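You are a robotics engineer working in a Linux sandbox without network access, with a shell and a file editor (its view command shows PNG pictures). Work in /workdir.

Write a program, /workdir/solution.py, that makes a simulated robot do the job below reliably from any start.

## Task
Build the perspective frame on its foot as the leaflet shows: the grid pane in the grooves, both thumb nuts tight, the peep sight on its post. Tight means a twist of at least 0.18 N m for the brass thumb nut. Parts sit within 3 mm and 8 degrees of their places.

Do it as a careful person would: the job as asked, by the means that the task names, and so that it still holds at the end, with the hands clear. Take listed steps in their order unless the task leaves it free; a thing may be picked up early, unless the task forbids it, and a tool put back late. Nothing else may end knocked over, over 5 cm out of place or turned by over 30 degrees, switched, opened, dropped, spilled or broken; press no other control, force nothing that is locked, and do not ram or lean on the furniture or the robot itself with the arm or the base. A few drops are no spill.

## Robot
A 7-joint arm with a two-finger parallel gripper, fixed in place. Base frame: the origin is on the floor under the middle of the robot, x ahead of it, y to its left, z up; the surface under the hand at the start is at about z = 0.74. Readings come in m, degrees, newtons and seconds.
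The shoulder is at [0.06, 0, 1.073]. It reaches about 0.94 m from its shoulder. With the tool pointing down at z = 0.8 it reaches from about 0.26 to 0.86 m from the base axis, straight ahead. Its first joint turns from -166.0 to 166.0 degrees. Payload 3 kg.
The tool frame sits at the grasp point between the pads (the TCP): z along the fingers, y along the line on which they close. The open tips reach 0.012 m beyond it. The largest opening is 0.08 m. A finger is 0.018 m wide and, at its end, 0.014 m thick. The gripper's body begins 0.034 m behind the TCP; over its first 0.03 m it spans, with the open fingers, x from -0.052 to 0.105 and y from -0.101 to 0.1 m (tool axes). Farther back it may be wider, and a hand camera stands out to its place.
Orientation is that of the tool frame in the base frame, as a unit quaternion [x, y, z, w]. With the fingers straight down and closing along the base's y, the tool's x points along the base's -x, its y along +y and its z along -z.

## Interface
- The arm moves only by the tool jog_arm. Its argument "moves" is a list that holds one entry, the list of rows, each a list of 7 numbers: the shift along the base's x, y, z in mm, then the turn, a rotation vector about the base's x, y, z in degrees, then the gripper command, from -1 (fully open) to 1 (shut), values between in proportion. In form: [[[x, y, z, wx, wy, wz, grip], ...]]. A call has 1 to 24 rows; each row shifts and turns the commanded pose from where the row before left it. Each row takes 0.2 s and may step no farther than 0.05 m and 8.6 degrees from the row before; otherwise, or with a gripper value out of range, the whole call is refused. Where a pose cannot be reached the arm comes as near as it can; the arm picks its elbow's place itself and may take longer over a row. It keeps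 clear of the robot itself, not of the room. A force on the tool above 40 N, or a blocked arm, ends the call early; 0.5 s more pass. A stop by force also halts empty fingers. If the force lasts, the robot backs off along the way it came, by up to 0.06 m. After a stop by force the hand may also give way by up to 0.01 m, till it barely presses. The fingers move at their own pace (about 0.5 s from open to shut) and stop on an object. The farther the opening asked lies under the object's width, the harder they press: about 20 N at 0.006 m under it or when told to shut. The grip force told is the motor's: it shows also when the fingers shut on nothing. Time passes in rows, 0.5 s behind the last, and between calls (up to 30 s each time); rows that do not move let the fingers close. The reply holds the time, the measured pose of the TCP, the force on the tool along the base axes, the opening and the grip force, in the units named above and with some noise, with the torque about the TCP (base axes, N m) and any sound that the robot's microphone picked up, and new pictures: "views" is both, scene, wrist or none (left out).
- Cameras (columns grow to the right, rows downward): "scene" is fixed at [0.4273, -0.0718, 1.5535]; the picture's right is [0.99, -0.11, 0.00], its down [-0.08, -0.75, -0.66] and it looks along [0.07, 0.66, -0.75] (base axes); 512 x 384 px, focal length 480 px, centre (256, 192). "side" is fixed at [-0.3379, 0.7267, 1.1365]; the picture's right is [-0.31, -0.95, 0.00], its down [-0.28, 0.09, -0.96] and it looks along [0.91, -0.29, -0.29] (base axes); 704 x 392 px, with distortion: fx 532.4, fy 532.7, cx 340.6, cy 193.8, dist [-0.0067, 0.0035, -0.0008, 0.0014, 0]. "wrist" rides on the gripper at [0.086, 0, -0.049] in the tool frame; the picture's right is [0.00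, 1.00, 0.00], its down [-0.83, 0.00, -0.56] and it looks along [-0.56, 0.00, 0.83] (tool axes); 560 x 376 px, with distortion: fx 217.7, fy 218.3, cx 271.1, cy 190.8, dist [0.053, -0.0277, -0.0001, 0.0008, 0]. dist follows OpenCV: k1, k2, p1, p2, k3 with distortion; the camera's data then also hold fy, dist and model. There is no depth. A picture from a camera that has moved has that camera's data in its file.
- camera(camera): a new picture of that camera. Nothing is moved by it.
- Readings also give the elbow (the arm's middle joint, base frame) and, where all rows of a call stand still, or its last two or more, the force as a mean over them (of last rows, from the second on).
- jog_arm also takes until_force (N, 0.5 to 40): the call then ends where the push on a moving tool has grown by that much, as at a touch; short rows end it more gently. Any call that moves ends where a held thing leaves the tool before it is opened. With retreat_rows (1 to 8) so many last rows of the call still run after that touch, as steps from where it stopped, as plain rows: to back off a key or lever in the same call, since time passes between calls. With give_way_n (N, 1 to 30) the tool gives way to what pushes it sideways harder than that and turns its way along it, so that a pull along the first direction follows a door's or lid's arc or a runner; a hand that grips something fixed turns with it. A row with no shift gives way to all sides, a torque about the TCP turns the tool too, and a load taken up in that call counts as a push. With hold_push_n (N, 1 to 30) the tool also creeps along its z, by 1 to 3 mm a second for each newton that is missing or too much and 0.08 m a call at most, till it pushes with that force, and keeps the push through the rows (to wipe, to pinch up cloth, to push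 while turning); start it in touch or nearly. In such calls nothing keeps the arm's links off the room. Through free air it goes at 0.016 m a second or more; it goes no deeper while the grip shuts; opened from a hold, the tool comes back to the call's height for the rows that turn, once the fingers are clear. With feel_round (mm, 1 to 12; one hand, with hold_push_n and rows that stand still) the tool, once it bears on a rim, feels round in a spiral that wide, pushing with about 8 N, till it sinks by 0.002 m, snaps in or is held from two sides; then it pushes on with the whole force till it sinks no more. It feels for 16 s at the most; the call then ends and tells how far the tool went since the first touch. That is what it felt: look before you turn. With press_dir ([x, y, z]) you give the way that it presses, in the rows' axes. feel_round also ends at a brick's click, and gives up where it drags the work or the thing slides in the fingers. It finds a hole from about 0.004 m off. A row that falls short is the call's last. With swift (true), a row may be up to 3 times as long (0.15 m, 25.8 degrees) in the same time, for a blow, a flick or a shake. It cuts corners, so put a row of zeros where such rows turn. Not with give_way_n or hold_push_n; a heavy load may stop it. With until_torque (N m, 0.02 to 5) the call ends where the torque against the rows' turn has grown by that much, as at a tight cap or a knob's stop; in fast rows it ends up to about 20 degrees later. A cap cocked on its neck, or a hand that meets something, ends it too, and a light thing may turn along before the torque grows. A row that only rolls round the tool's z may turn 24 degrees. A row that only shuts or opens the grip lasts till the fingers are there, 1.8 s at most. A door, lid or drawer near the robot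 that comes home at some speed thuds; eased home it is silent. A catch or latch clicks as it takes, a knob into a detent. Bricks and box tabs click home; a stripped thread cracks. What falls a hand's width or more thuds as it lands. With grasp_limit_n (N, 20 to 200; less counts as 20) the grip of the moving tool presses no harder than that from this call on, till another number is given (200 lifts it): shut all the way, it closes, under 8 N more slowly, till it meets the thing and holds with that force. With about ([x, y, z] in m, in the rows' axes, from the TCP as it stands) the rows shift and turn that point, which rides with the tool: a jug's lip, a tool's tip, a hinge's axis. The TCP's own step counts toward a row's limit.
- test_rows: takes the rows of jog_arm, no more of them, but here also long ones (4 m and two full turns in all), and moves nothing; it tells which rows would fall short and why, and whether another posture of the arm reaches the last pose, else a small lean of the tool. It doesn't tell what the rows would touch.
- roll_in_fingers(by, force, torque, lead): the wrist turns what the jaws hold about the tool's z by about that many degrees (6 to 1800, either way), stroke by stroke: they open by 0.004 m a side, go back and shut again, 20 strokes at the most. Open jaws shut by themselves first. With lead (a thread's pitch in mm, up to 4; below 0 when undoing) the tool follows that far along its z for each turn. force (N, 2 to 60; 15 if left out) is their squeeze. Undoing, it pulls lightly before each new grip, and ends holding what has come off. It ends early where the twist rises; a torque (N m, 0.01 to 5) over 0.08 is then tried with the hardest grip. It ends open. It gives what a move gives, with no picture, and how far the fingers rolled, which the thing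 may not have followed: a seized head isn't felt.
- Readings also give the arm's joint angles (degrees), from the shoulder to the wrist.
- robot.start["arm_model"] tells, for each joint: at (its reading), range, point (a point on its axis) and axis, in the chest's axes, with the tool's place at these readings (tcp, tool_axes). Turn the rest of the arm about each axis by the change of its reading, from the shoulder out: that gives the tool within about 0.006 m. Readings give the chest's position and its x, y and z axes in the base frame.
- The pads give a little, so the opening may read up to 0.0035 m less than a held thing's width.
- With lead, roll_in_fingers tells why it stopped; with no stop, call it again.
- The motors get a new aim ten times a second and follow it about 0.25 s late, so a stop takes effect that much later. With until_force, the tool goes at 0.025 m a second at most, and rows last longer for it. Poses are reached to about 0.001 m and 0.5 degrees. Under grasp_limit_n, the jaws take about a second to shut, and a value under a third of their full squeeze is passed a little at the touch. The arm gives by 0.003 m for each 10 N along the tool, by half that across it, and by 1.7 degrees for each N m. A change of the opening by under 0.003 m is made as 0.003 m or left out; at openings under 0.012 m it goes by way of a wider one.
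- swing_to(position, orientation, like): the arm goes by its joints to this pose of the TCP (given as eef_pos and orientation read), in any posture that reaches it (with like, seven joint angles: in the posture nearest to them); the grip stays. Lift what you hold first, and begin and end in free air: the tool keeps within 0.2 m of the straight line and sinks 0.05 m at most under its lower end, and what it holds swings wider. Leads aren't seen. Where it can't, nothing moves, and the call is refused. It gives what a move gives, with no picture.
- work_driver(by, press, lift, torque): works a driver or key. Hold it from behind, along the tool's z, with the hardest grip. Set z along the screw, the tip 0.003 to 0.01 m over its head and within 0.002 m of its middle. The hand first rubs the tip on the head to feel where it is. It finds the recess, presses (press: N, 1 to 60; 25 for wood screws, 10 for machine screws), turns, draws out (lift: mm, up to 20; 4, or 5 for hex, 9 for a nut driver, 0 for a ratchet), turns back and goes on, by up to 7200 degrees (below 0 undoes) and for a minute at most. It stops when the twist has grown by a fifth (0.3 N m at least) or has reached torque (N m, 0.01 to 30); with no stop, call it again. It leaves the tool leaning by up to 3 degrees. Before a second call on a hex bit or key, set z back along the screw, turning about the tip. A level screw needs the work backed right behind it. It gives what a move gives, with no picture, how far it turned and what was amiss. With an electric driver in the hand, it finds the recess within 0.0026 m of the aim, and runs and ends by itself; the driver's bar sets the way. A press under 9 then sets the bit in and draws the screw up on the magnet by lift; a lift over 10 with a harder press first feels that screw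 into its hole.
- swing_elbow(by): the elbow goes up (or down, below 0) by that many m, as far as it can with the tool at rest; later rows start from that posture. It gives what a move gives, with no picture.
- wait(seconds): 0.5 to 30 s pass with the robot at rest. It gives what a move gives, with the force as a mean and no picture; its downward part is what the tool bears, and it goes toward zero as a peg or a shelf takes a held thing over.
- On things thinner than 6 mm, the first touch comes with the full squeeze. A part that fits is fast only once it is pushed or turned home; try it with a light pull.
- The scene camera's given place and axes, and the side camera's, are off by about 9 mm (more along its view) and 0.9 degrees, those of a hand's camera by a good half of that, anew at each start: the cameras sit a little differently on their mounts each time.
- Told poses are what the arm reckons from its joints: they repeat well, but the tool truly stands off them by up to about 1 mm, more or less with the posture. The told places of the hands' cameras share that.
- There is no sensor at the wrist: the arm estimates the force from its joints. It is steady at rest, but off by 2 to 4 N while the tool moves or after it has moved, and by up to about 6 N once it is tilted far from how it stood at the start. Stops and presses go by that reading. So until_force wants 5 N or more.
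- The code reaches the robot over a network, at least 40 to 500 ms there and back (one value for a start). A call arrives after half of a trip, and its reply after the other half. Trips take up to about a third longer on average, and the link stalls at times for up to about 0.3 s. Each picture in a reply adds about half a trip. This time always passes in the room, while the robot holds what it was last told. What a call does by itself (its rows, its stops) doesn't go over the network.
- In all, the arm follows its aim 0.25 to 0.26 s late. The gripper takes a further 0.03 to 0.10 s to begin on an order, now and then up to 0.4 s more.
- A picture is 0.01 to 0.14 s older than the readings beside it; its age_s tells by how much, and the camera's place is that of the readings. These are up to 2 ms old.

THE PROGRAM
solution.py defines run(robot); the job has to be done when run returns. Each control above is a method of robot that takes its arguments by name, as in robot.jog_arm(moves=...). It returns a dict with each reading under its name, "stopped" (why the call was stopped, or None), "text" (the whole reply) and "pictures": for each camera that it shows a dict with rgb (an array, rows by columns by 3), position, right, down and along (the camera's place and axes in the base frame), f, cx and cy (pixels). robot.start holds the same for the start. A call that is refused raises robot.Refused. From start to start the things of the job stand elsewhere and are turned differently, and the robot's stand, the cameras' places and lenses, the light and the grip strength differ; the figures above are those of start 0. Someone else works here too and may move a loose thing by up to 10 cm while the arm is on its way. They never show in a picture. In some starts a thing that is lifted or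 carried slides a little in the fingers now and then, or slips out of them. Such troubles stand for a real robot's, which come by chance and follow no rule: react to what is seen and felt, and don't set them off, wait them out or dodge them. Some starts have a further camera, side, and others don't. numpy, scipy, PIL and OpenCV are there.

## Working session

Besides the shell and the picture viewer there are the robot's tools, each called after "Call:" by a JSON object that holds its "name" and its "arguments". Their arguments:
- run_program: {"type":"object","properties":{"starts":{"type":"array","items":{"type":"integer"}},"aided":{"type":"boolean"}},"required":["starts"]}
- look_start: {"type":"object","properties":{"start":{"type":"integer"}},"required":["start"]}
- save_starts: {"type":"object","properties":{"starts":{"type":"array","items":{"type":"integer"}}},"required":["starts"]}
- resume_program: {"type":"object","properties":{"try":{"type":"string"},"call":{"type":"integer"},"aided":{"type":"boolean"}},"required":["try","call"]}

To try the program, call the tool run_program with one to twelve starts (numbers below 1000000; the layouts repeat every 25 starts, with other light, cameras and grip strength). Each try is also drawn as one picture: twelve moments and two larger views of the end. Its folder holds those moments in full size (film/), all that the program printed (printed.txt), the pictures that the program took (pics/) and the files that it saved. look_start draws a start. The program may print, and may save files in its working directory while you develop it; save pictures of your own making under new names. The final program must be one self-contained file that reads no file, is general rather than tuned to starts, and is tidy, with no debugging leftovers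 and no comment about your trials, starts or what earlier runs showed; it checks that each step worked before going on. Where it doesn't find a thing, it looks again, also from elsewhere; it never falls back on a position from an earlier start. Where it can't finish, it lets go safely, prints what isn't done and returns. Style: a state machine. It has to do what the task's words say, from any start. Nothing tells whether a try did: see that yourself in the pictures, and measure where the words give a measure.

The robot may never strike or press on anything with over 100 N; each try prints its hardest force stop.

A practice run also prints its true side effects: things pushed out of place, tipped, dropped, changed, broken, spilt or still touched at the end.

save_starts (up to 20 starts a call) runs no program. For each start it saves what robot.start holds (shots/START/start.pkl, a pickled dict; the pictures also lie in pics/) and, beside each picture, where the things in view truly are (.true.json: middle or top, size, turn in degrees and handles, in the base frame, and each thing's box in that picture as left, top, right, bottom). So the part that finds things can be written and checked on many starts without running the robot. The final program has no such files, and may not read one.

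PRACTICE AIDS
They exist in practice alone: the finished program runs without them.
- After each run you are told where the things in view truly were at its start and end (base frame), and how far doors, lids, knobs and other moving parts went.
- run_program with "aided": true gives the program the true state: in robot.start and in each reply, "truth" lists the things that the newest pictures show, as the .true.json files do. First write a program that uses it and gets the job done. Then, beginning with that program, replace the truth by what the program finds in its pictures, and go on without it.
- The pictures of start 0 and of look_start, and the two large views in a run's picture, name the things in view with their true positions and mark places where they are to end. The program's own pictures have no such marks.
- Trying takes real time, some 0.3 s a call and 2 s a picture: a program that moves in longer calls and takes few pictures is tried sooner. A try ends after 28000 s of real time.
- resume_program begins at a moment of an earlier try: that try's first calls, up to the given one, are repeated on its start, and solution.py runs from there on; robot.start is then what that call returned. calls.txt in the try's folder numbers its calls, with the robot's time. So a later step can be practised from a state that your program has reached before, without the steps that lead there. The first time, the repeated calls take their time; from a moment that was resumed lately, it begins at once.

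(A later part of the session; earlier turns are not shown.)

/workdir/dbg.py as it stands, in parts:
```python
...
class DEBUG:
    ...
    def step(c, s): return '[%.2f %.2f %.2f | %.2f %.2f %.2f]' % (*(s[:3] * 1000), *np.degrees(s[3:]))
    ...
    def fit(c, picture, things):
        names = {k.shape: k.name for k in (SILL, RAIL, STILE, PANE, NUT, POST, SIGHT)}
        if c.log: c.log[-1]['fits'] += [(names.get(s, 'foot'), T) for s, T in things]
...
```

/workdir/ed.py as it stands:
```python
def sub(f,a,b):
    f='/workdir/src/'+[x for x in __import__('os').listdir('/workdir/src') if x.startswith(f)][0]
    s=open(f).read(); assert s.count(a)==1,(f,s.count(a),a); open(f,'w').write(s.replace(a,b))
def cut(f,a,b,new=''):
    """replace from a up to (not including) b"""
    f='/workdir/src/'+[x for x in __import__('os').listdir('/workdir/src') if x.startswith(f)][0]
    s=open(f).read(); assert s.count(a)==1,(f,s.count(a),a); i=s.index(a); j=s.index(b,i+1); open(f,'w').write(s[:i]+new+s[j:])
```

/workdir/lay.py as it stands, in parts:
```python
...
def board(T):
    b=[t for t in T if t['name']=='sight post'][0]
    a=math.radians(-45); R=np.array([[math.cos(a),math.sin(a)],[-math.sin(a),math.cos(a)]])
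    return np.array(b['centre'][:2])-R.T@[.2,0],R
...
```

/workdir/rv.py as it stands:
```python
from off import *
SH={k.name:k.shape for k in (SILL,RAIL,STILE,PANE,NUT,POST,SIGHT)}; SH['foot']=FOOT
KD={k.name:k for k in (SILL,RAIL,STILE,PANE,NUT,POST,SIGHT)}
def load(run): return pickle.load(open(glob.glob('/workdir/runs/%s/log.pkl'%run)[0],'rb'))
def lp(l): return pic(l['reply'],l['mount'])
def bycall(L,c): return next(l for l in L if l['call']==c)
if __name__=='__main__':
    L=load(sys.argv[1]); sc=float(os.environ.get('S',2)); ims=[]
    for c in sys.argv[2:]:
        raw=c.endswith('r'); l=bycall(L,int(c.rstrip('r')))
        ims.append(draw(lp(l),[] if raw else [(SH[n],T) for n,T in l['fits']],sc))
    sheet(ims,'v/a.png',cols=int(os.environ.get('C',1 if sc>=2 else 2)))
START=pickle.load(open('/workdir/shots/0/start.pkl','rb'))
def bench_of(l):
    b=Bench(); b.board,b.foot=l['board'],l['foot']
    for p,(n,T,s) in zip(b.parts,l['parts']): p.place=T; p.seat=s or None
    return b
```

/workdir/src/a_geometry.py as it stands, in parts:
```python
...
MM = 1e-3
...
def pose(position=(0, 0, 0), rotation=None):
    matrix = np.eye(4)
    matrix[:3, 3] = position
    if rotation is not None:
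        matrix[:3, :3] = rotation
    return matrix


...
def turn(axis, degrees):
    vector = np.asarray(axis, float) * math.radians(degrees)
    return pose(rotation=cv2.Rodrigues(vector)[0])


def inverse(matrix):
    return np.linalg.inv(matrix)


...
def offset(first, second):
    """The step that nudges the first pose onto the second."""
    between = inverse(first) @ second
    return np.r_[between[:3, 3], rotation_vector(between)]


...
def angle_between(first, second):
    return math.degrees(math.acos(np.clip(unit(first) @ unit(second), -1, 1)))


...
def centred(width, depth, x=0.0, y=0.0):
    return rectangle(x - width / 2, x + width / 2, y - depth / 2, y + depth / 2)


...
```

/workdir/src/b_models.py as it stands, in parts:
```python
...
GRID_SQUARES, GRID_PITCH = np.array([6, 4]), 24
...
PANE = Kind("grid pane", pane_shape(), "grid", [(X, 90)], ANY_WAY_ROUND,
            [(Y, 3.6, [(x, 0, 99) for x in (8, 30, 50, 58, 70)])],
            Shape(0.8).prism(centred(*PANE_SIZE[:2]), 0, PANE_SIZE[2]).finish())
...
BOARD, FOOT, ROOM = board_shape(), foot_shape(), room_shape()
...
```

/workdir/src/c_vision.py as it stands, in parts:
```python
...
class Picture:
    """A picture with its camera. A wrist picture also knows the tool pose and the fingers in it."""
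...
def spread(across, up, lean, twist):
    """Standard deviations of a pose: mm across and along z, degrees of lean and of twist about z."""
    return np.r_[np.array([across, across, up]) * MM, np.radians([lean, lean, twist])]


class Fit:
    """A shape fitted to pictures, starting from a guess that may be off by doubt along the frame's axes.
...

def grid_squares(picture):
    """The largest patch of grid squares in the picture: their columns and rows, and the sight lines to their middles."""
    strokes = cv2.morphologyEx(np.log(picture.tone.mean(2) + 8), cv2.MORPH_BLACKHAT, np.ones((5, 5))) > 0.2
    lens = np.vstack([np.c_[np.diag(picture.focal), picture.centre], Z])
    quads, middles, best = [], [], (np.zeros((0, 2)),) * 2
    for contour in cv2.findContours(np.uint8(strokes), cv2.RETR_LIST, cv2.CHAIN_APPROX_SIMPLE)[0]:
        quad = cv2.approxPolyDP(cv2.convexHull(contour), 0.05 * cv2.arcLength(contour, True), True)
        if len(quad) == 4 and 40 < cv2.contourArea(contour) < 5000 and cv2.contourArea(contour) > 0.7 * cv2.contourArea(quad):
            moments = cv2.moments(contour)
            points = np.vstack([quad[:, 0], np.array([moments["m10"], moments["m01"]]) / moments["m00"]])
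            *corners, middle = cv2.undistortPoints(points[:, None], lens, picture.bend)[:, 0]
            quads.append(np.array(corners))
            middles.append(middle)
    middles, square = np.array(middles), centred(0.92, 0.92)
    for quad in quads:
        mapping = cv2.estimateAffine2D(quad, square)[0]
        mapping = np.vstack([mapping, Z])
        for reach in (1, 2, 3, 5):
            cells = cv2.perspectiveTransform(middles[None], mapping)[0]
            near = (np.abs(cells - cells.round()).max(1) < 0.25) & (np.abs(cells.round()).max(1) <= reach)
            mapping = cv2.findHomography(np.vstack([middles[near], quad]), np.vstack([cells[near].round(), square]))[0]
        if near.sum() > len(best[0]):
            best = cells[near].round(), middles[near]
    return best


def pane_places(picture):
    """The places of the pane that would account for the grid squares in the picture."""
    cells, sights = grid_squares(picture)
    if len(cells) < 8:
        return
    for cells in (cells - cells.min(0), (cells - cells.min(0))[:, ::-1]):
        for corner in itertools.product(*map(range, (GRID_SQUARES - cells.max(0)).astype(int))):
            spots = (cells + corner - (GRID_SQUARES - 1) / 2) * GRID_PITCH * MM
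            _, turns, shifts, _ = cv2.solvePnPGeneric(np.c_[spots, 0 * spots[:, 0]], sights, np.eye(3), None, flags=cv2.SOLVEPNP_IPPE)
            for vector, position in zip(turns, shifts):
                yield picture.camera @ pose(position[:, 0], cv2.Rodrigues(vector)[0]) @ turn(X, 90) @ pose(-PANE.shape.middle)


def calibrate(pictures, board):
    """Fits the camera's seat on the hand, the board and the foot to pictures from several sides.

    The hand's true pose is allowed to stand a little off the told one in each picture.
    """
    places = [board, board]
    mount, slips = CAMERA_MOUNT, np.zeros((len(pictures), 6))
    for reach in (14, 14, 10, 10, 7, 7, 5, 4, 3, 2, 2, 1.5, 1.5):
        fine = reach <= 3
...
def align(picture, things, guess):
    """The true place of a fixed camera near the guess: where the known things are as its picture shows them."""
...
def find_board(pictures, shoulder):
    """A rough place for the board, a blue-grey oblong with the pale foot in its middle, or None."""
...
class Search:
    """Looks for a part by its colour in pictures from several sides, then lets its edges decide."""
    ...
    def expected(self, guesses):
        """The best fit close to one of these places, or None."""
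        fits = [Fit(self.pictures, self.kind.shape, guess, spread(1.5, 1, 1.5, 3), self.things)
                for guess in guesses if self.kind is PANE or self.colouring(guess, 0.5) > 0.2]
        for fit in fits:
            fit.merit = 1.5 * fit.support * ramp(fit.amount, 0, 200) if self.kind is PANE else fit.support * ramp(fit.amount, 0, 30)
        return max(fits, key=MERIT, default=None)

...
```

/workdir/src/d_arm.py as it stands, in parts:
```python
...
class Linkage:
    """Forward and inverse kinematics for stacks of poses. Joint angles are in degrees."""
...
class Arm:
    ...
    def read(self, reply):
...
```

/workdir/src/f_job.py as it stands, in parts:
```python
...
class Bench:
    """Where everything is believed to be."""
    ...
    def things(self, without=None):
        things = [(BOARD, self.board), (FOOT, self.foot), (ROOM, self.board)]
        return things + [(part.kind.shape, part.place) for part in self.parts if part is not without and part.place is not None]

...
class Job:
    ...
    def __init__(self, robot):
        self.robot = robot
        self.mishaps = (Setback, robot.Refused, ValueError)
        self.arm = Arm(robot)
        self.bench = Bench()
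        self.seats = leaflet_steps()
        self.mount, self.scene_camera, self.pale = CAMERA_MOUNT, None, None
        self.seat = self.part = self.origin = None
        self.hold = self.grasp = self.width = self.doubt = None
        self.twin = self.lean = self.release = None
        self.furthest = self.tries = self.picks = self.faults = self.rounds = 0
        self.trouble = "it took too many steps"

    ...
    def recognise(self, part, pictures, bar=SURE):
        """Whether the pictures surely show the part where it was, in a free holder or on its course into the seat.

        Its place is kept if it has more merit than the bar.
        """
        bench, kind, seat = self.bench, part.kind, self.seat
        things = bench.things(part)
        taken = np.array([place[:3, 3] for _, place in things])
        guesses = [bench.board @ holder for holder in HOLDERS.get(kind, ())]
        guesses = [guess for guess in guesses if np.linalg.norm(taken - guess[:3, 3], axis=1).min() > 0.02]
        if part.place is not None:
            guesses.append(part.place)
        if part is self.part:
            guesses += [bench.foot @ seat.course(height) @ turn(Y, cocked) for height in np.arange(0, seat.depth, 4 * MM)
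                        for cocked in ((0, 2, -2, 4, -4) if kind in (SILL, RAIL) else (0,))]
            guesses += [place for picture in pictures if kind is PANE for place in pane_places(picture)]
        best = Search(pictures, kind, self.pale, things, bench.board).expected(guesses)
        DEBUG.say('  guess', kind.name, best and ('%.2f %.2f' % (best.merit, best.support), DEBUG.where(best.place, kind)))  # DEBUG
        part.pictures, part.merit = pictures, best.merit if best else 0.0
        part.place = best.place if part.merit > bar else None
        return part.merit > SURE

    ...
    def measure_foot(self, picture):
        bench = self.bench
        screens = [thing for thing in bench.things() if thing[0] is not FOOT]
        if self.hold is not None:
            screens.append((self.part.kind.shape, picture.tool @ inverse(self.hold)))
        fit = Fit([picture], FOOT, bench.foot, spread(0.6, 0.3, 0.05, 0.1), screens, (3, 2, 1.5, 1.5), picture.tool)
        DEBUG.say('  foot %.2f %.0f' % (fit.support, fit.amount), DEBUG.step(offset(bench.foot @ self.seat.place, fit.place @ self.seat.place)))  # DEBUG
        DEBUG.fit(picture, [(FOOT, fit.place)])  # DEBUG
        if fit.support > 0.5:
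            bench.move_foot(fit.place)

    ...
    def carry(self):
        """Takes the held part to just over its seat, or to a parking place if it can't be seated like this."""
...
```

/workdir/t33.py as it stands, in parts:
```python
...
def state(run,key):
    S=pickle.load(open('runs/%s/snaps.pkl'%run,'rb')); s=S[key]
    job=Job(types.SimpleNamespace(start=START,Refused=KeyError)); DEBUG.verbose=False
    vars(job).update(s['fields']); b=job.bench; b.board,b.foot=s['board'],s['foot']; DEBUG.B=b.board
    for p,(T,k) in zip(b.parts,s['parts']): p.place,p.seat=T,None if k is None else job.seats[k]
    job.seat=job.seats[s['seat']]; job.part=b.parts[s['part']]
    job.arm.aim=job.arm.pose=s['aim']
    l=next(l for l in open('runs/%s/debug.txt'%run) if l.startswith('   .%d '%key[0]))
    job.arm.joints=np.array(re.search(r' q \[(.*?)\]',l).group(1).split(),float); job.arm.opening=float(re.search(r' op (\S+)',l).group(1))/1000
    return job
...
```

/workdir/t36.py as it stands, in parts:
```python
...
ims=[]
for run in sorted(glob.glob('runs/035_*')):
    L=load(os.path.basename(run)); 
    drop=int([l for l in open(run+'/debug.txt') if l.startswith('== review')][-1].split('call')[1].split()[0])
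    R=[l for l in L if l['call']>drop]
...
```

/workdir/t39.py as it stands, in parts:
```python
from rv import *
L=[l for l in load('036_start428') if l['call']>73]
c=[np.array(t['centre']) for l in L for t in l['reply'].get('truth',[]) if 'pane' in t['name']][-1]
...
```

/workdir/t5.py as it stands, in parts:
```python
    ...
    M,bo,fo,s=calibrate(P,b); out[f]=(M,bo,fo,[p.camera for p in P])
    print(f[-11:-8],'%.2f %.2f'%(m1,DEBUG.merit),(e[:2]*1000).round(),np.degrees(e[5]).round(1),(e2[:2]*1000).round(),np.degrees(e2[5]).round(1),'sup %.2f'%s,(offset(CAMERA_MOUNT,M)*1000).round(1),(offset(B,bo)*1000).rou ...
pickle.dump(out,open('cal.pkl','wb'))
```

View /workdir/v/a.png

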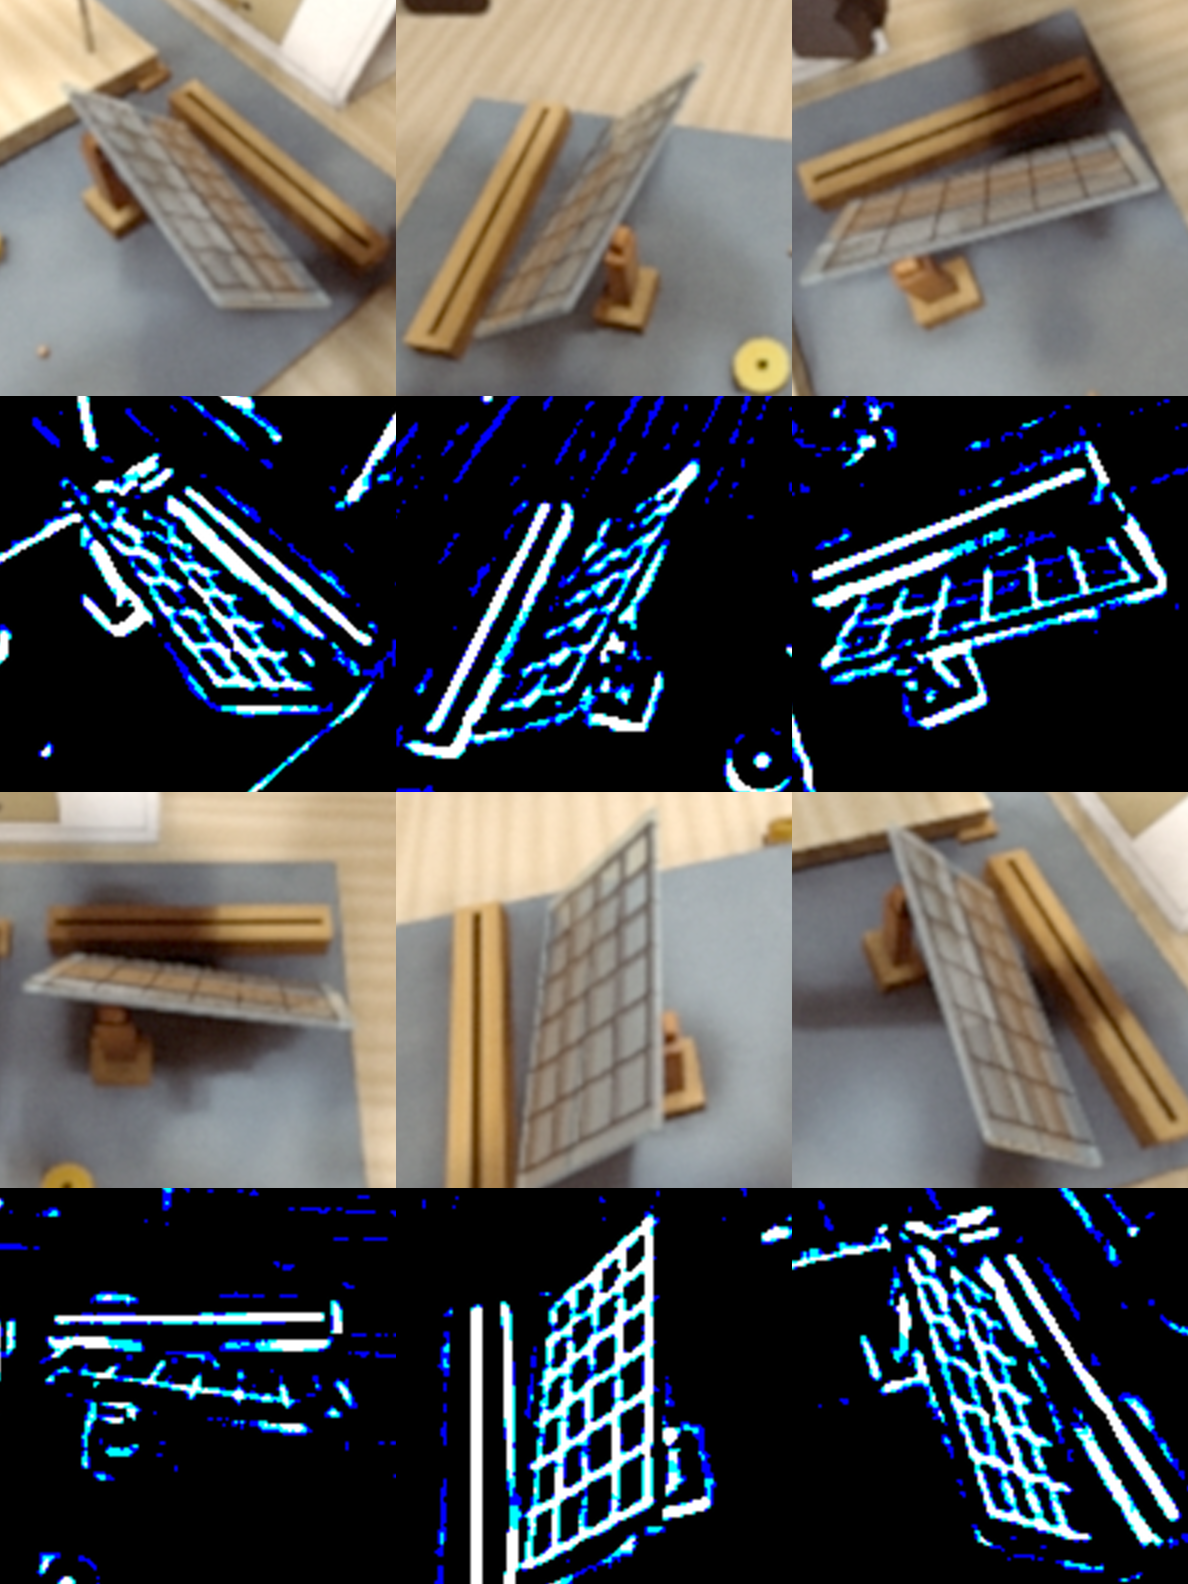

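```bash
cd /workdir && python - <<'E'
from ed import *
cut('c_','''def grid_squares(picture):''','''def pane_places(picture):''','''def grid_squares(picture, faintest):
    """The largest patch of grid squares in the picture: their columns and rows, and the sight lines to their middles."""
    grey = cv2.resize(np.log(picture.tone.mean(2) + 8), None, fx=2, fy=2, interpolation=cv2.INTER_LINEAR)
    strokes = cv2.morphologyEx(grey, cv2.MORPH_BLACKHAT, np.ones((9, 9))) > faintest
    lens = np.vstack([np.c_[np.diag(picture.focal), picture.centre], Z])
    quads, middles, best = [], [], (np.zeros((0, 2)),) * 2
    for contour in cv2.findContours(np.uint8(strokes), cv2.RETR_LIST, cv2.CHAIN_APPROX_SIMPLE)[0]:
        hull, moments = cv2.convexHull(contour), cv2.moments(contour)
        if max(80, 0.7 * cv2.contourArea(hull)) < moments["m00"] < 20000:
            points = np.vstack([cv2.approxPolyDP(hull, 0.05 * cv2.arcLength(hull, True), True)[:, 0],
                                np.array([moments["m10"], moments["m01"]]) / moments["m00"]])
            *corners, middle = cv2.undistortPoints(points[:, None] / 2 - 0.25, lens, picture.bend)[:, 0]
            quads += [np.array(corners)] * (len(corners) == 4)
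            middles.append(middle)
    middles, square = np.array(middles), centred(0.85, 0.85)
    for quad in quads:
        mapping = np.vstack([np.linalg.lstsq(np.c_[quad, np.ones(4)], square, rcond=None)[0].T, Z])
        for reach in (1, 2, 3, 5):
            cells = cv2.perspectiveTransform(middles[None], mapping)[0]
            near = (np.abs(cells - cells.round()).max(1) < 0.25) & (np.abs(cells.round()).max(1) <= reach)
            mapping = cv2.findHomography(np.vstack([middles[near], quad]), np.vstack([cells[near].round(), square]))[0]
        if near.sum() > len(best[0]) and np.all(np.sort(np.ptp(cells[near].round(), axis=0))[::-1] < GRID_SQUARES):
            best = cells[near].round(), middles[near]
    return best


''')
cut('c_','''def pane_places(picture):''','''def calibrate(''','''def pane_places(pictures):
    """The places of the pane that would account for the largest patches of grid squares in the pictures."""
    patches = [(*max((grid_squares(picture, faintest) for faintest in (0.11, 0.16, 0.23, 0.32)), key=lambda patch: len(patch[0])), picture)
               for picture in pictures]
    for found, sights, picture in sorted(patches, key=lambda patch: -len(patch[0]))[:3]:
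        for cells in (found - found.min(0), (found - found.min(0))[:, ::-1]) if len(found) > 6 else ():
            for corner in itertools.product(*map(range, (GRID_SQUARES - cells.max(0)).astype(int))):
                spots = np.c_[cells + corner - (GRID_SQUARES - 1) / 2, np.zeros(len(cells))] * GRID_PITCH * MM
                for vector, position in zip(*cv2.solvePnPGeneric(spots, sights, np.eye(3), None, flags=cv2.SOLVEPNP_IPPE)[1:3]):
                    yield picture.camera @ pose(position[:, 0], cv2.Rodrigues(vector)[0]) @ turn(X, 90) @ pose(-PANE.shape.middle)


''')
sub('f_','''            guesses += [place for picture in pictures if kind is PANE for place in pane_places(picture)]
''','''            guesses += pane_places(pictures) if kind is PANE else []
''')
E
cat > t37.py <<'E'
from rv import *
def after(run,k=0,skip=0):
    L=load(run); txt=open('runs/%s/debug.txt'%run).read(); txt=txt[txt.index('grid pane slipped'):]
    drop=int([l for l in txt.split('\n') if l.startswith('== review')][k].split('call')[1].split()[0])
    return [l for l in L if l['call']>drop][:9]
RUNS=[os.path.basename(r) for r in sorted(glob.glob('runs/035_*'))]
if __name__=='__main__':
  for run,k in [('036_start428',k) for k in range(7)]+[(r,0) for r in RUNS]:
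    R=after(run,k); b=bench_of(R[-1]); DEBUG.B=b.board
    tt=[t for l in R for t in l['reply'].get('truth',[]) if 'pane' in t['name']][-1]
    P=[lp(l) for l in R]; t0=time.time()
    n=[max(len(grid_squares(p,f)[0]) for f in (0.11, 0.16, 0.23, 0.32)) for p in P]; t1=time.time()
    G=list(pane_places(P))
    part=b.parts[0]; S=Search(P,PANE,R[-1]['pale'],b.things(part),b.board); fit=S.expected(G)
    print(run,n,len(G),'%.1f %.1f'%(t1-t0,time.time()-t1),fit and ('%.2f %.0f'%(fit.merit,fit.amount),((carry(fit.place,PANE.shape.middle)-tt['centre'])*1000).round(1),round(angle_between(fit.place[:3,2],Z)),tt['tilt']))
E
python t37.py; ls runs/036_start431/pics | head -5
```

```text
000_scene.json
000_scene.png
000_side.json
000_side.png
000_wrist.jsonTraceback (most recent call last):
  File "/workdir/t37.py", line 15, in <module>
    print(run,n,len(G),'%.1f %.1f'%(t1-t0,time.time()-t1),fit and ('%.2f %.0f'%(fit.merit,fit.amount),((carry(fit.place,PANE.shape.middle)-tt['centre'])*1000).round(1),round(angle_between(fit.place[:3,2],Z)),tt['tilt']))
                                                                                                                                                                        ~~~~~^^^^^^^^^^^^^^^^^^^^^^^^^^^^^^^^^^
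ValueError: cannot convert float NaN to integer
```

```bash
cd /workdir && python - <<'E'
from ed import *
sub('c_','''                    yield picture.camera @ pose(position[:, 0], cv2.Rodrigues(vector)[0]) @ turn(X, 90) @ pose(-PANE.shape.middle)
''','''                    if np.isfinite([vector, position]).all():
                        yield picture.camera @ pose(position[:, 0], cv2.Rodrigues(vector)[0]) @ turn(X, 90) @ pose(-PANE.shape.middle)
''')
sub('f_','''self.mishaps = (Setback, robot.Refused, ValueError)''','''self.mishaps = (Setback, robot.Refused, ValueError, cv2.error)''')
E
python t37.py
```

```text
036_start428 [48, 27, 11, 25, 43, 56, 15, 51, 48] 0 0.7 0.8 None
036_start428 [24, 7, 4, 22, 23, 42, 16, 32, 20] 20 0.5 1.1 ('0.24 301', array([-314.3,   28.4,  261.2]), 170, 45)
036_start428 [12, 18, 16, 14, 20, 25, 7, 41, 18] 0 0.5 0.6 None
036_start428 [34, 26, 26, 34, 46, 30, 20, 18, 23] 8 0.6 0.8 ('0.07 300', array([-360.5,  260.3,  259.1]), 117, 45)
036_start428 [24, 17, 9, 7, 7, 25, 4, 17, 14] 56 0.4 1.1 ('0.07 324', array([-186.4, -196.4,  247.4]), 36, 45)
036_start428 [40, 9, 3, 20, 15, 25, 8, 43, 11] 0 0.5 0.6 None
036_start428 [45, 11, 6, 21, 20, 18, 7, 37, 10] 0 0.4 0.5 None
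035_start401 [30, 10, 11, 29, 18, 48, 33, 40, 42] 12 0.6 1.1 ('0.05 557', array([-318.9,   12.2,  220.3]), 86, 63)
035_start402 [22, 13, 14, 18, 42, 41, 25, 39, 41] 24 0.7 1.6 ('0.09 264', array([-247. ,  -18.8,  306. ]), 84, 0)
035_start403 [40, 11, 8, 26, 47, 42, 28, 31, 44] 20 0.7 1.0 ('0.07 188', array([   2.4, -234.9,  256.6]), 136, 65)
035_start405 [20, 8, 5, 12, 30, 27, 32, 52, 44] 0 0.6 0.7 None
035_start406 [45, 9, 16, 45, 25, 52, 33, 43, 31] 0 0.6 0.7 None
035_start410 [37, 16, 6, 22, 27, 41, 30, 51, 38] 32 0.7 1.6 ('0.06 173', array([-385.6,  -27.3,  259.3]), 78, 107)
035_start412 [43, 30, 13, 7, 47, 47, 24, 39, 23] 0 0.8 0.9 None
035_start417 [49, 11, 4, 9, 51, 18, 21, 32, 30] 20 0.6 1.3 ('0.13 199', array([-328.1, -113.8,  207.7]), 129, 13)
035_start419 [46, 28, 9, 36, 47, 48, 23, 66, 41] 0 0.8 0.9 None
035_start420 [48, 14, 5, 20, 36, 43, 19, 46, 44] 0 0.8 0.9 None
035_start423 [26, 12, 2, 18, 42, 46, 19, 16, 28] 40 0.6 1.6 ('0.12 187', array([-275.1,   53.2,  266.6]), 112, 63)
035_start424 [35, 8, 1, 20, 28, 28, 10, 33, 11] 60 0.5 2.4 ('0.16 294', array([-128.4,  -14.3,  283.1]), 101, 55)
```

```bash
cd /workdir && python - <<'E'
from ed import *
cut('c_','''def grid_squares(picture, faintest):''','''def pane_places(''','''def grid_squares(picture, faintest):
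    """The largest patch of grid squares in the picture: their columns and rows, and the sight lines to their middles."""
    grey = cv2.resize(np.log(picture.tone.mean(2) + 8), None, fx=2, fy=2)
    strokes = cv2.morphologyEx(grey, cv2.MORPH_BLACKHAT, np.ones((9, 9))) > faintest
    lens = np.vstack([np.c_[np.diag(picture.focal), picture.centre], Z])
    outlines, middles, areas = [], [], []
    for contour in cv2.findContours(np.uint8(strokes), cv2.RETR_LIST, cv2.CHAIN_APPROX_SIMPLE)[0]:
        hull, moments = cv2.convexHull(contour), cv2.moments(contour)
        if cv2.contourArea(contour, True) > max(80, 0.7 * cv2.contourArea(hull)):
            points = np.vstack([cv2.approxPolyDP(hull, 0.05 * cv2.arcLength(hull, True), True)[:, 0],
                                np.array([moments["m10"], moments["m01"]]) / moments["m00"]])
            sights = cv2.undistortPoints(points[:, None] / 2 - 0.25, lens, picture.bend)[:, 0]
            outlines.append(sights[:-1])
            middles.append(sights[-1])
            areas.append(moments["m00"])
    middles, square, best = np.array(middles), centred(0.85, 0.85), (np.zeros((0, 2)),) * 2
    for quad, area in (pair for pair in zip(outlines, areas) if len(pair[0]) == 4):
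        alike = middles[np.abs(np.log(np.divide(areas, area))) < 1]
        mapping = np.vstack([np.linalg.lstsq(np.c_[quad, np.ones(4)], square, rcond=None)[0].T, Z])
        for reach in (1, 2, 3, 5):
            cells = cv2.perspectiveTransform(alike[None], mapping)[0]
            near = (np.abs(cells - cells.round()).max(1) < 0.2) & (np.abs(cells.round()).max(1) <= reach)
            cells = cells[near].round()
            mapping = cv2.findHomography(np.vstack([alike[near], quad]), np.vstack([cells, square]))[0]
        if len(np.unique(cells, axis=0)) == len(cells) > len(best[0]) and np.all(np.sort(np.ptp(cells, axis=0)) < GRID_SQUARES[::-1]):
            best = cells, alike[near]
    return best


''')
E
python t37.py
```

```text
036_start428 [9, 12, 0, 4, 13, 21, 15, 17, 22] 6 0.4 1.2 ('1.31 1984', array([0. , 0.4, 0.3]), 89, 92)
036_start428 [1, 0, 0, 1, 7, 5, 0, 1, 1] 20 0.3 3.3 ('0.87 1238', array([-0.5,  0.5,  0.8]), 45, 45)
036_start428 [1, 1, 0, 0, 3, 1, 0, 2, 0] 0 0.3 0.4 None
036_start428 [1, 1, 1, 4, 9, 2, 1, 3, 11] 14 0.4 3.2 ('0.95 1397', array([-0.3,  0.4,  0.4]), 136, 45)
036_start428 [2, 1, 1, 0, 1, 2, 0, 1, 0] 0 0.3 0.4 None
036_start428 [1, 1, 0, 1, 7, 5, 0, 1, 1] 20 0.3 3.7 ('0.85 1202', array([-0.3,  0.5,  0.9]), 135, 45)
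036_start428 [1, 1, 0, 0, 3, 1, 0, 1, 0] 0 0.3 0.3 None
035_start401 [4, 1, 0, 3, 12, 23, 13, 3, 24] 12 0.5 2.7 ('1.15 1543', array([-0.9, -1.4, -0.5]), 117, 63)
035_start402 [1, 3, 0, 0, 7, 18, 14, 18, 17] 12 0.5 2.3 ('1.17 1342', array([ 0.8, -0.7,  0.2]), 180, 0)
035_start403 [5, 1, 0, 8, 20, 23, 13, 1, 22] 8 0.5 2.1 ('1.18 1778', array([0.5, 0.6, 0.6]), 115, 65)
035_start405 [2, 2, 1, 0, 9, 21, 17, 22, 22] 6 0.5 1.5 ('1.14 1564', array([ 0.1, -0.6, -0.4]), 175, 5)
035_start406 [3, 1, 0, 19, 8, 23, 12, 23, 20] 6 0.5 1.7 ('1.37 2176', array([ 0.4, -0.3, -0.5]), 99, 99)
035_start410 [10, 5, 0, 1, 5, 23, 9, 19, 21] 6 0.6 1.7 ('1.17 1967', array([-1.6, -0.8, -1.7]), 107, 107)
035_start412 [10, 10, 1, 5, 20, 22, 20, 17, 21] 8 0.7 2.3 ('1.34 2047', array([ 0.1, -0.1, -0.4]), 90, 90)
035_start417 [3, 4, 0, 0, 19, 17, 12, 14, 11] 6 0.5 1.5 ('1.18 1907', array([0.9, 0.4, 0.3]), 167, 13)
035_start419 [18, 15, 0, 16, 22, 23, 22, 24, 24] 6 0.6 1.7 ('1.35 2612', array([-0.2, -0.7, -1. ]), 87, 93)
035_start420 [19, 11, 1, 3, 14, 22, 18, 18, 21] 6 0.6 1.5 ('1.33 1943', array([-0.1, -0.7,  0.3]), 91, 92)
035_start423 [7, 1, 0, 1, 8, 19, 16, 1, 24] 6 0.4 1.4 ('1.10 1535', array([ 0. ,  1.4, -0.3]), 118, 63)
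035_start424 [1, 0, 0, 1, 9, 18, 3, 1, 5] 22 0.3 3.8 ('1.02 1334', array([ 0.9, -0.7,  0.4]), 55, 55)
```

```bash
cd /workdir && cat > t40.py <<'E'
from rv import *
import json
def scene_of(run):
    f=sorted(glob.glob('runs/%s/pics/*_scene.json'%run))[0]; d=json.load(open(f)); d['rgb']=np.array(Image.open(f[:-4]+'png').convert('RGB')); return d
def bench1(run):
    S=pickle.load(open('runs/%s/snaps.pkl'%run,'rb')); s=next(v for k,v in S.items() if k[1]=='choose')
    b=Bench(); b.board,b.foot=s['board'],s['foot']
    for p,(T,k) in zip(b.parts,s['parts']): p.place=T
    return b,s['fields']['scene_camera']
if __name__=='__main__':
  link=Linkage(START)
  for run in [os.path.basename(r) for r in sorted(glob.glob('runs/03[456]_*'))]:
    d=scene_of(run); b,old=bench1(run); p=Picture(d); told=p.camera; rough=find_board([p],link.shoulder); out=[]
    for g in (b.board@inverse(rough)@told,told):
        p.camera=told; c=align(p,b.things(),g); sup=Fit([p], FOOT, b.foot, spread(.1, .1, .01, .01), [], (1.5,)).support
        out.append('%.2f %s'%(sup,DEBUG.step(offset(told,c))))
    print(run,*out, DEBUG.step(offset(b.board,rough)))
E
python t40.py
```

```text
034_start325 0.88 [9.01 -2.42 -6.77 | 0.29 0.19 0.31] 0.88 [9.00 -2.44 -6.78 | 0.29 0.19 0.30] [-9.57 4.05 0.29 | 0.01 -0.01 0.03]
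034_start329 0.84 [-3.21 -4.10 -6.08 | 0.59 -1.13 -1.16] 0.40 [-24.65 -4.69 -4.91 | -0.58 1.23 -1.42] [25.76 4.10 0.52 | 0.02 -0.02 -1.45]
034_start336 0.89 [3.72 8.05 4.07 | -0.15 0.14 -0.76] 0.61 [-10.79 -2.42 10.68 | -0.61 0.82 -0.80] [-13.25 1.23 0.36 | 0.02 -0.00 -1.44]
034_start337 0.86 [2.23 -6.17 -2.24 | 0.65 -0.50 0.12] 0.31 [-18.05 7.52 32.17 | 0.44 0.64 -1.23] [-28.04 -13.43 0.21 | 0.03 0.01 0.05]
034_start338 0.91 [-0.96 -1.24 0.46 | -1.04 0.45 -0.17] 0.51 [-11.92 -4.51 34.86 | -0.95 0.62 -0.98] [21.97 14.62 0.34 | 0.01 -0.00 -0.01]
034_start340 0.89 [-2.65 -1.20 -4.39 | 0.13 0.52 -0.03] 0.89 [-2.65 -1.22 -4.39 | 0.13 0.52 -0.03] [-3.60 4.28 0.22 | 0.02 0.00 0.05]
034_start341 0.90 [-5.66 1.63 3.62 | 1.48 -0.46 -0.55] 0.26 [10.90 7.89 21.83 | 0.49 -0.39 -0.01] [29.21 -21.59 -0.14 | -0.00 0.02 1.53]
034_start342 0.91 [-2.89 4.63 3.29 | -0.29 0.44 0.09] 0.91 [-2.73 4.79 3.46 | -0.28 0.43 0.09] [-11.26 5.03 0.69 | 0.02 0.00 -0.02]
034_start343 0.87 [-3.26 -2.12 -1.18 | 0.90 -0.61 -0.53] 0.45 [-1.04 0.86 -12.13 | 0.31 0.19 -0.67] [23.66 -6.53 0.47 | 0.00 -0.01 0.02]
034_start346 0.91 [-4.22 -2.57 0.82 | 0.00 0.49 0.92] 0.91 [-4.24 -2.59 0.77 | 0.00 0.49 0.92] [-6.38 0.78 0.52 | 0.02 -0.00 1.58]
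034_start347 0.91 [2.87 -7.22 -14.15 | -0.23 -0.05 0.13] 0.91 [2.87 -7.21 -14.15 | -0.23 -0.05 0.13] [-2.94 -2.99 -0.04 | 0.02 -0.01 0.07]
034_start349 0.88 [3.23 -0.70 5.21 | 0.04 0.56 -0.61] 0.53 [4.43 -6.29 0.18 | -0.34 0.25 -0.72] [0.36 -13.80 0.23 | 0.01 -0.00 0.05]
035_start401 0.89 [-6.30 11.96 5.63 | -0.32 0.15 -1.01] 0.50 [-3.38 -0.26 33.58 | -0.60 -0.04 -1.06] [21.55 8.78 0.59 | 0.03 -0.00 -1.44]
035_start402 0.84 [7.81 -1.25 27.86 | -0.05 1.11 0.12] 0.32 [6.58 -9.44 15.88 | -0.72 0.01 -0.19] [-2.80 -23.97 0.37 | 0.02 0.02 0.06]
035_start403 0.86 [-1.66 -12.70 -2.94 | 0.11 -0.37 0.71] 0.34 [-7.28 -3.62 10.86 | 0.45 0.09 -1.72] [-24.46 -17.12 0.13 | 0.01 -0.01 0.03]
035_start405 0.85 [-4.63 5.87 14.85 | 0.95 -0.84 -0.38] 0.48 [-4.38 14.55 4.13 | 0.57 0.03 -0.65] [25.68 4.48 0.49 | 0.02 -0.01 0.08]
035_start406 0.85 [9.78 1.79 -2.22 | 0.28 0.02 -0.46] 0.85 [9.42 1.84 -2.22 | 0.28 0.04 -0.47] [-0.60 -13.67 0.32 | 0.01 0.00 0.10]
035_start410 0.91 [-8.34 -3.47 11.53 | 0.37 0.24 -0.12] 0.91 [-8.33 -3.46 11.54 | 0.37 0.24 -0.11] [-7.82 -11.78 0.93 | 0.03 -0.03 0.05]
035_start412 0.86 [-3.07 3.51 -9.67 | -0.50 0.49 0.60] 0.51 [-17.22 -7.66 4.83 | -0.96 1.21 0.24] [-21.12 1.20 0.31 | 0.03 -0.00 0.02]
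035_start417 0.89 [3.74 -5.59 -15.18 | -0.71 -0.36 0.97] 0.90 [3.09 -4.18 -13.93 | -0.65 -0.33 0.99] [16.75 -3.32 0.13 | -0.00 0.00 1.52]
035_start419 0.90 [8.44 -5.31 -12.04 | -0.69 0.46 0.20] 0.47 [4.99 5.76 0.65 | 0.17 0.07 -0.62] [0.07 15.43 0.88 | 0.02 0.00 0.09]
035_start420 0.90 [4.71 -1.91 -11.09 | 0.09 -1.77 -0.50] 0.16 [-5.63 0.57 24.81 | -0.18 -0.21 0.37] [21.31 -20.06 0.38 | 0.02 0.00 -1.40]
035_start423 0.87 [10.75 -1.33 -19.15 | 0.34 0.77 0.11] 0.45 [23.92 1.30 3.15 | -0.28 -0.39 0.13] [-31.18 18.24 0.24 | -0.00 -0.02 -0.02]
035_start424 0.89 [0.28 -6.45 -1.72 | 0.17 -0.13 1.12] 0.60 [-5.21 3.09 9.12 | 0.69 0.17 0.05] [-14.00 -13.74 0.02 | 0.01 0.01 0.06]
036_start426 0.91 [-3.69 -5.63 -0.80 | -0.24 -0.68 0.05] 0.47 [-2.84 -5.61 -0.99 | -0.43 -0.19 -0.73] [11.24 -16.61 0.37 | 0.02 -0.01 0.05]
036_start427 0.87 [0.49 2.48 -10.25 | -0.53 0.78 -0.42] 0.57 [3.38 14.70 7.52 | 0.19 0.04 0.08] [12.30 18.23 0.25 | 0.01 -0.02 0.00]
036_start428 0.87 [2.89 1.61 20.83 | -0.51 -0.03 -0.14] 0.87 [2.89 1.62 20.84 | -0.51 -0.03 -0.14] [-2.98 4.33 0.24 | 0.02 -0.01 -1.49]
036_start430 0.90 [2.22 -4.92 3.87 | 0.27 -0.53 0.76] 0.90 [1.98 -5.05 3.92 | 0.26 -0.51 0.75] [-5.84 -13.73 0.58 | 0.02 0.00 -0.01]
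036_start431 0.31 [35.21 10.07 -36.41 | -1.33 -2.26 0.15] 0.29 [-7.25 4.51 -6.64 | 0.09 0.17 -0.09] [-48.51 36.68 0.87 | 0.01 0.01 -3.00]
036_start432 0.91 [-7.39 -9.84 7.68 | -0.13 0.39 -0.72] 0.91 [-7.38 -9.84 7.68 | -0.13 0.39 -0.72] [-9.23 -2.40 0.37 | 0.03 -0.01 0.04]
036_start433 0.90 [2.66 0.08 1.86 | -0.01 0.28 -0.11] 0.90 [2.67 0.08 1.86 | -0.01 0.28 -0.11] [-0.09 7.97 0.03 | 0.00 -0.01 0.01]
036_start434 0.91 [1.25 5.22 -5.17 | -0.34 0.28 -0.56] 0.56 [-4.61 7.58 21.38 | -0.01 0.42 -0.44] [13.85 11.12 0.59 | 0.00 0.01 -0.11]
036_start436 0.88 [5.59 4.73 -2.85 | 0.26 0.05 0.43] 0.88 [5.60 4.74 -2.85 | 0.26 0.05 0.43] [-1.61 4.88 0.27 | 0.02 0.00 -0.01]
036_start440 0.85 [-2.74 5.02 -12.88 | -0.04 0.05 -0.12] 0.85 [-2.74 5.01 -12.89 | -0.04 0.05 -0.11] [-9.64 3.53 0.13 | 0.00 0.01 -0.01]
036_start443 0.91 [-10.75 -0.81 -2.49 | -0.01 -0.03 -1.03] 0.91 [-10.69 -0.69 -2.41 | -0.01 -0.03 -1.02] [5.87 -8.89 1.20 | 0.03 0.01 -1.53]
036_start448 0.89 [5.10 -1.33 6.22 | -0.62 -1.14 -0.90] 0.46 [-18.72 -2.68 1.30 | -0.33 0.69 -1.47] [7.11 14.98 0.50 | 0.02 -0.00 -1.49]
```

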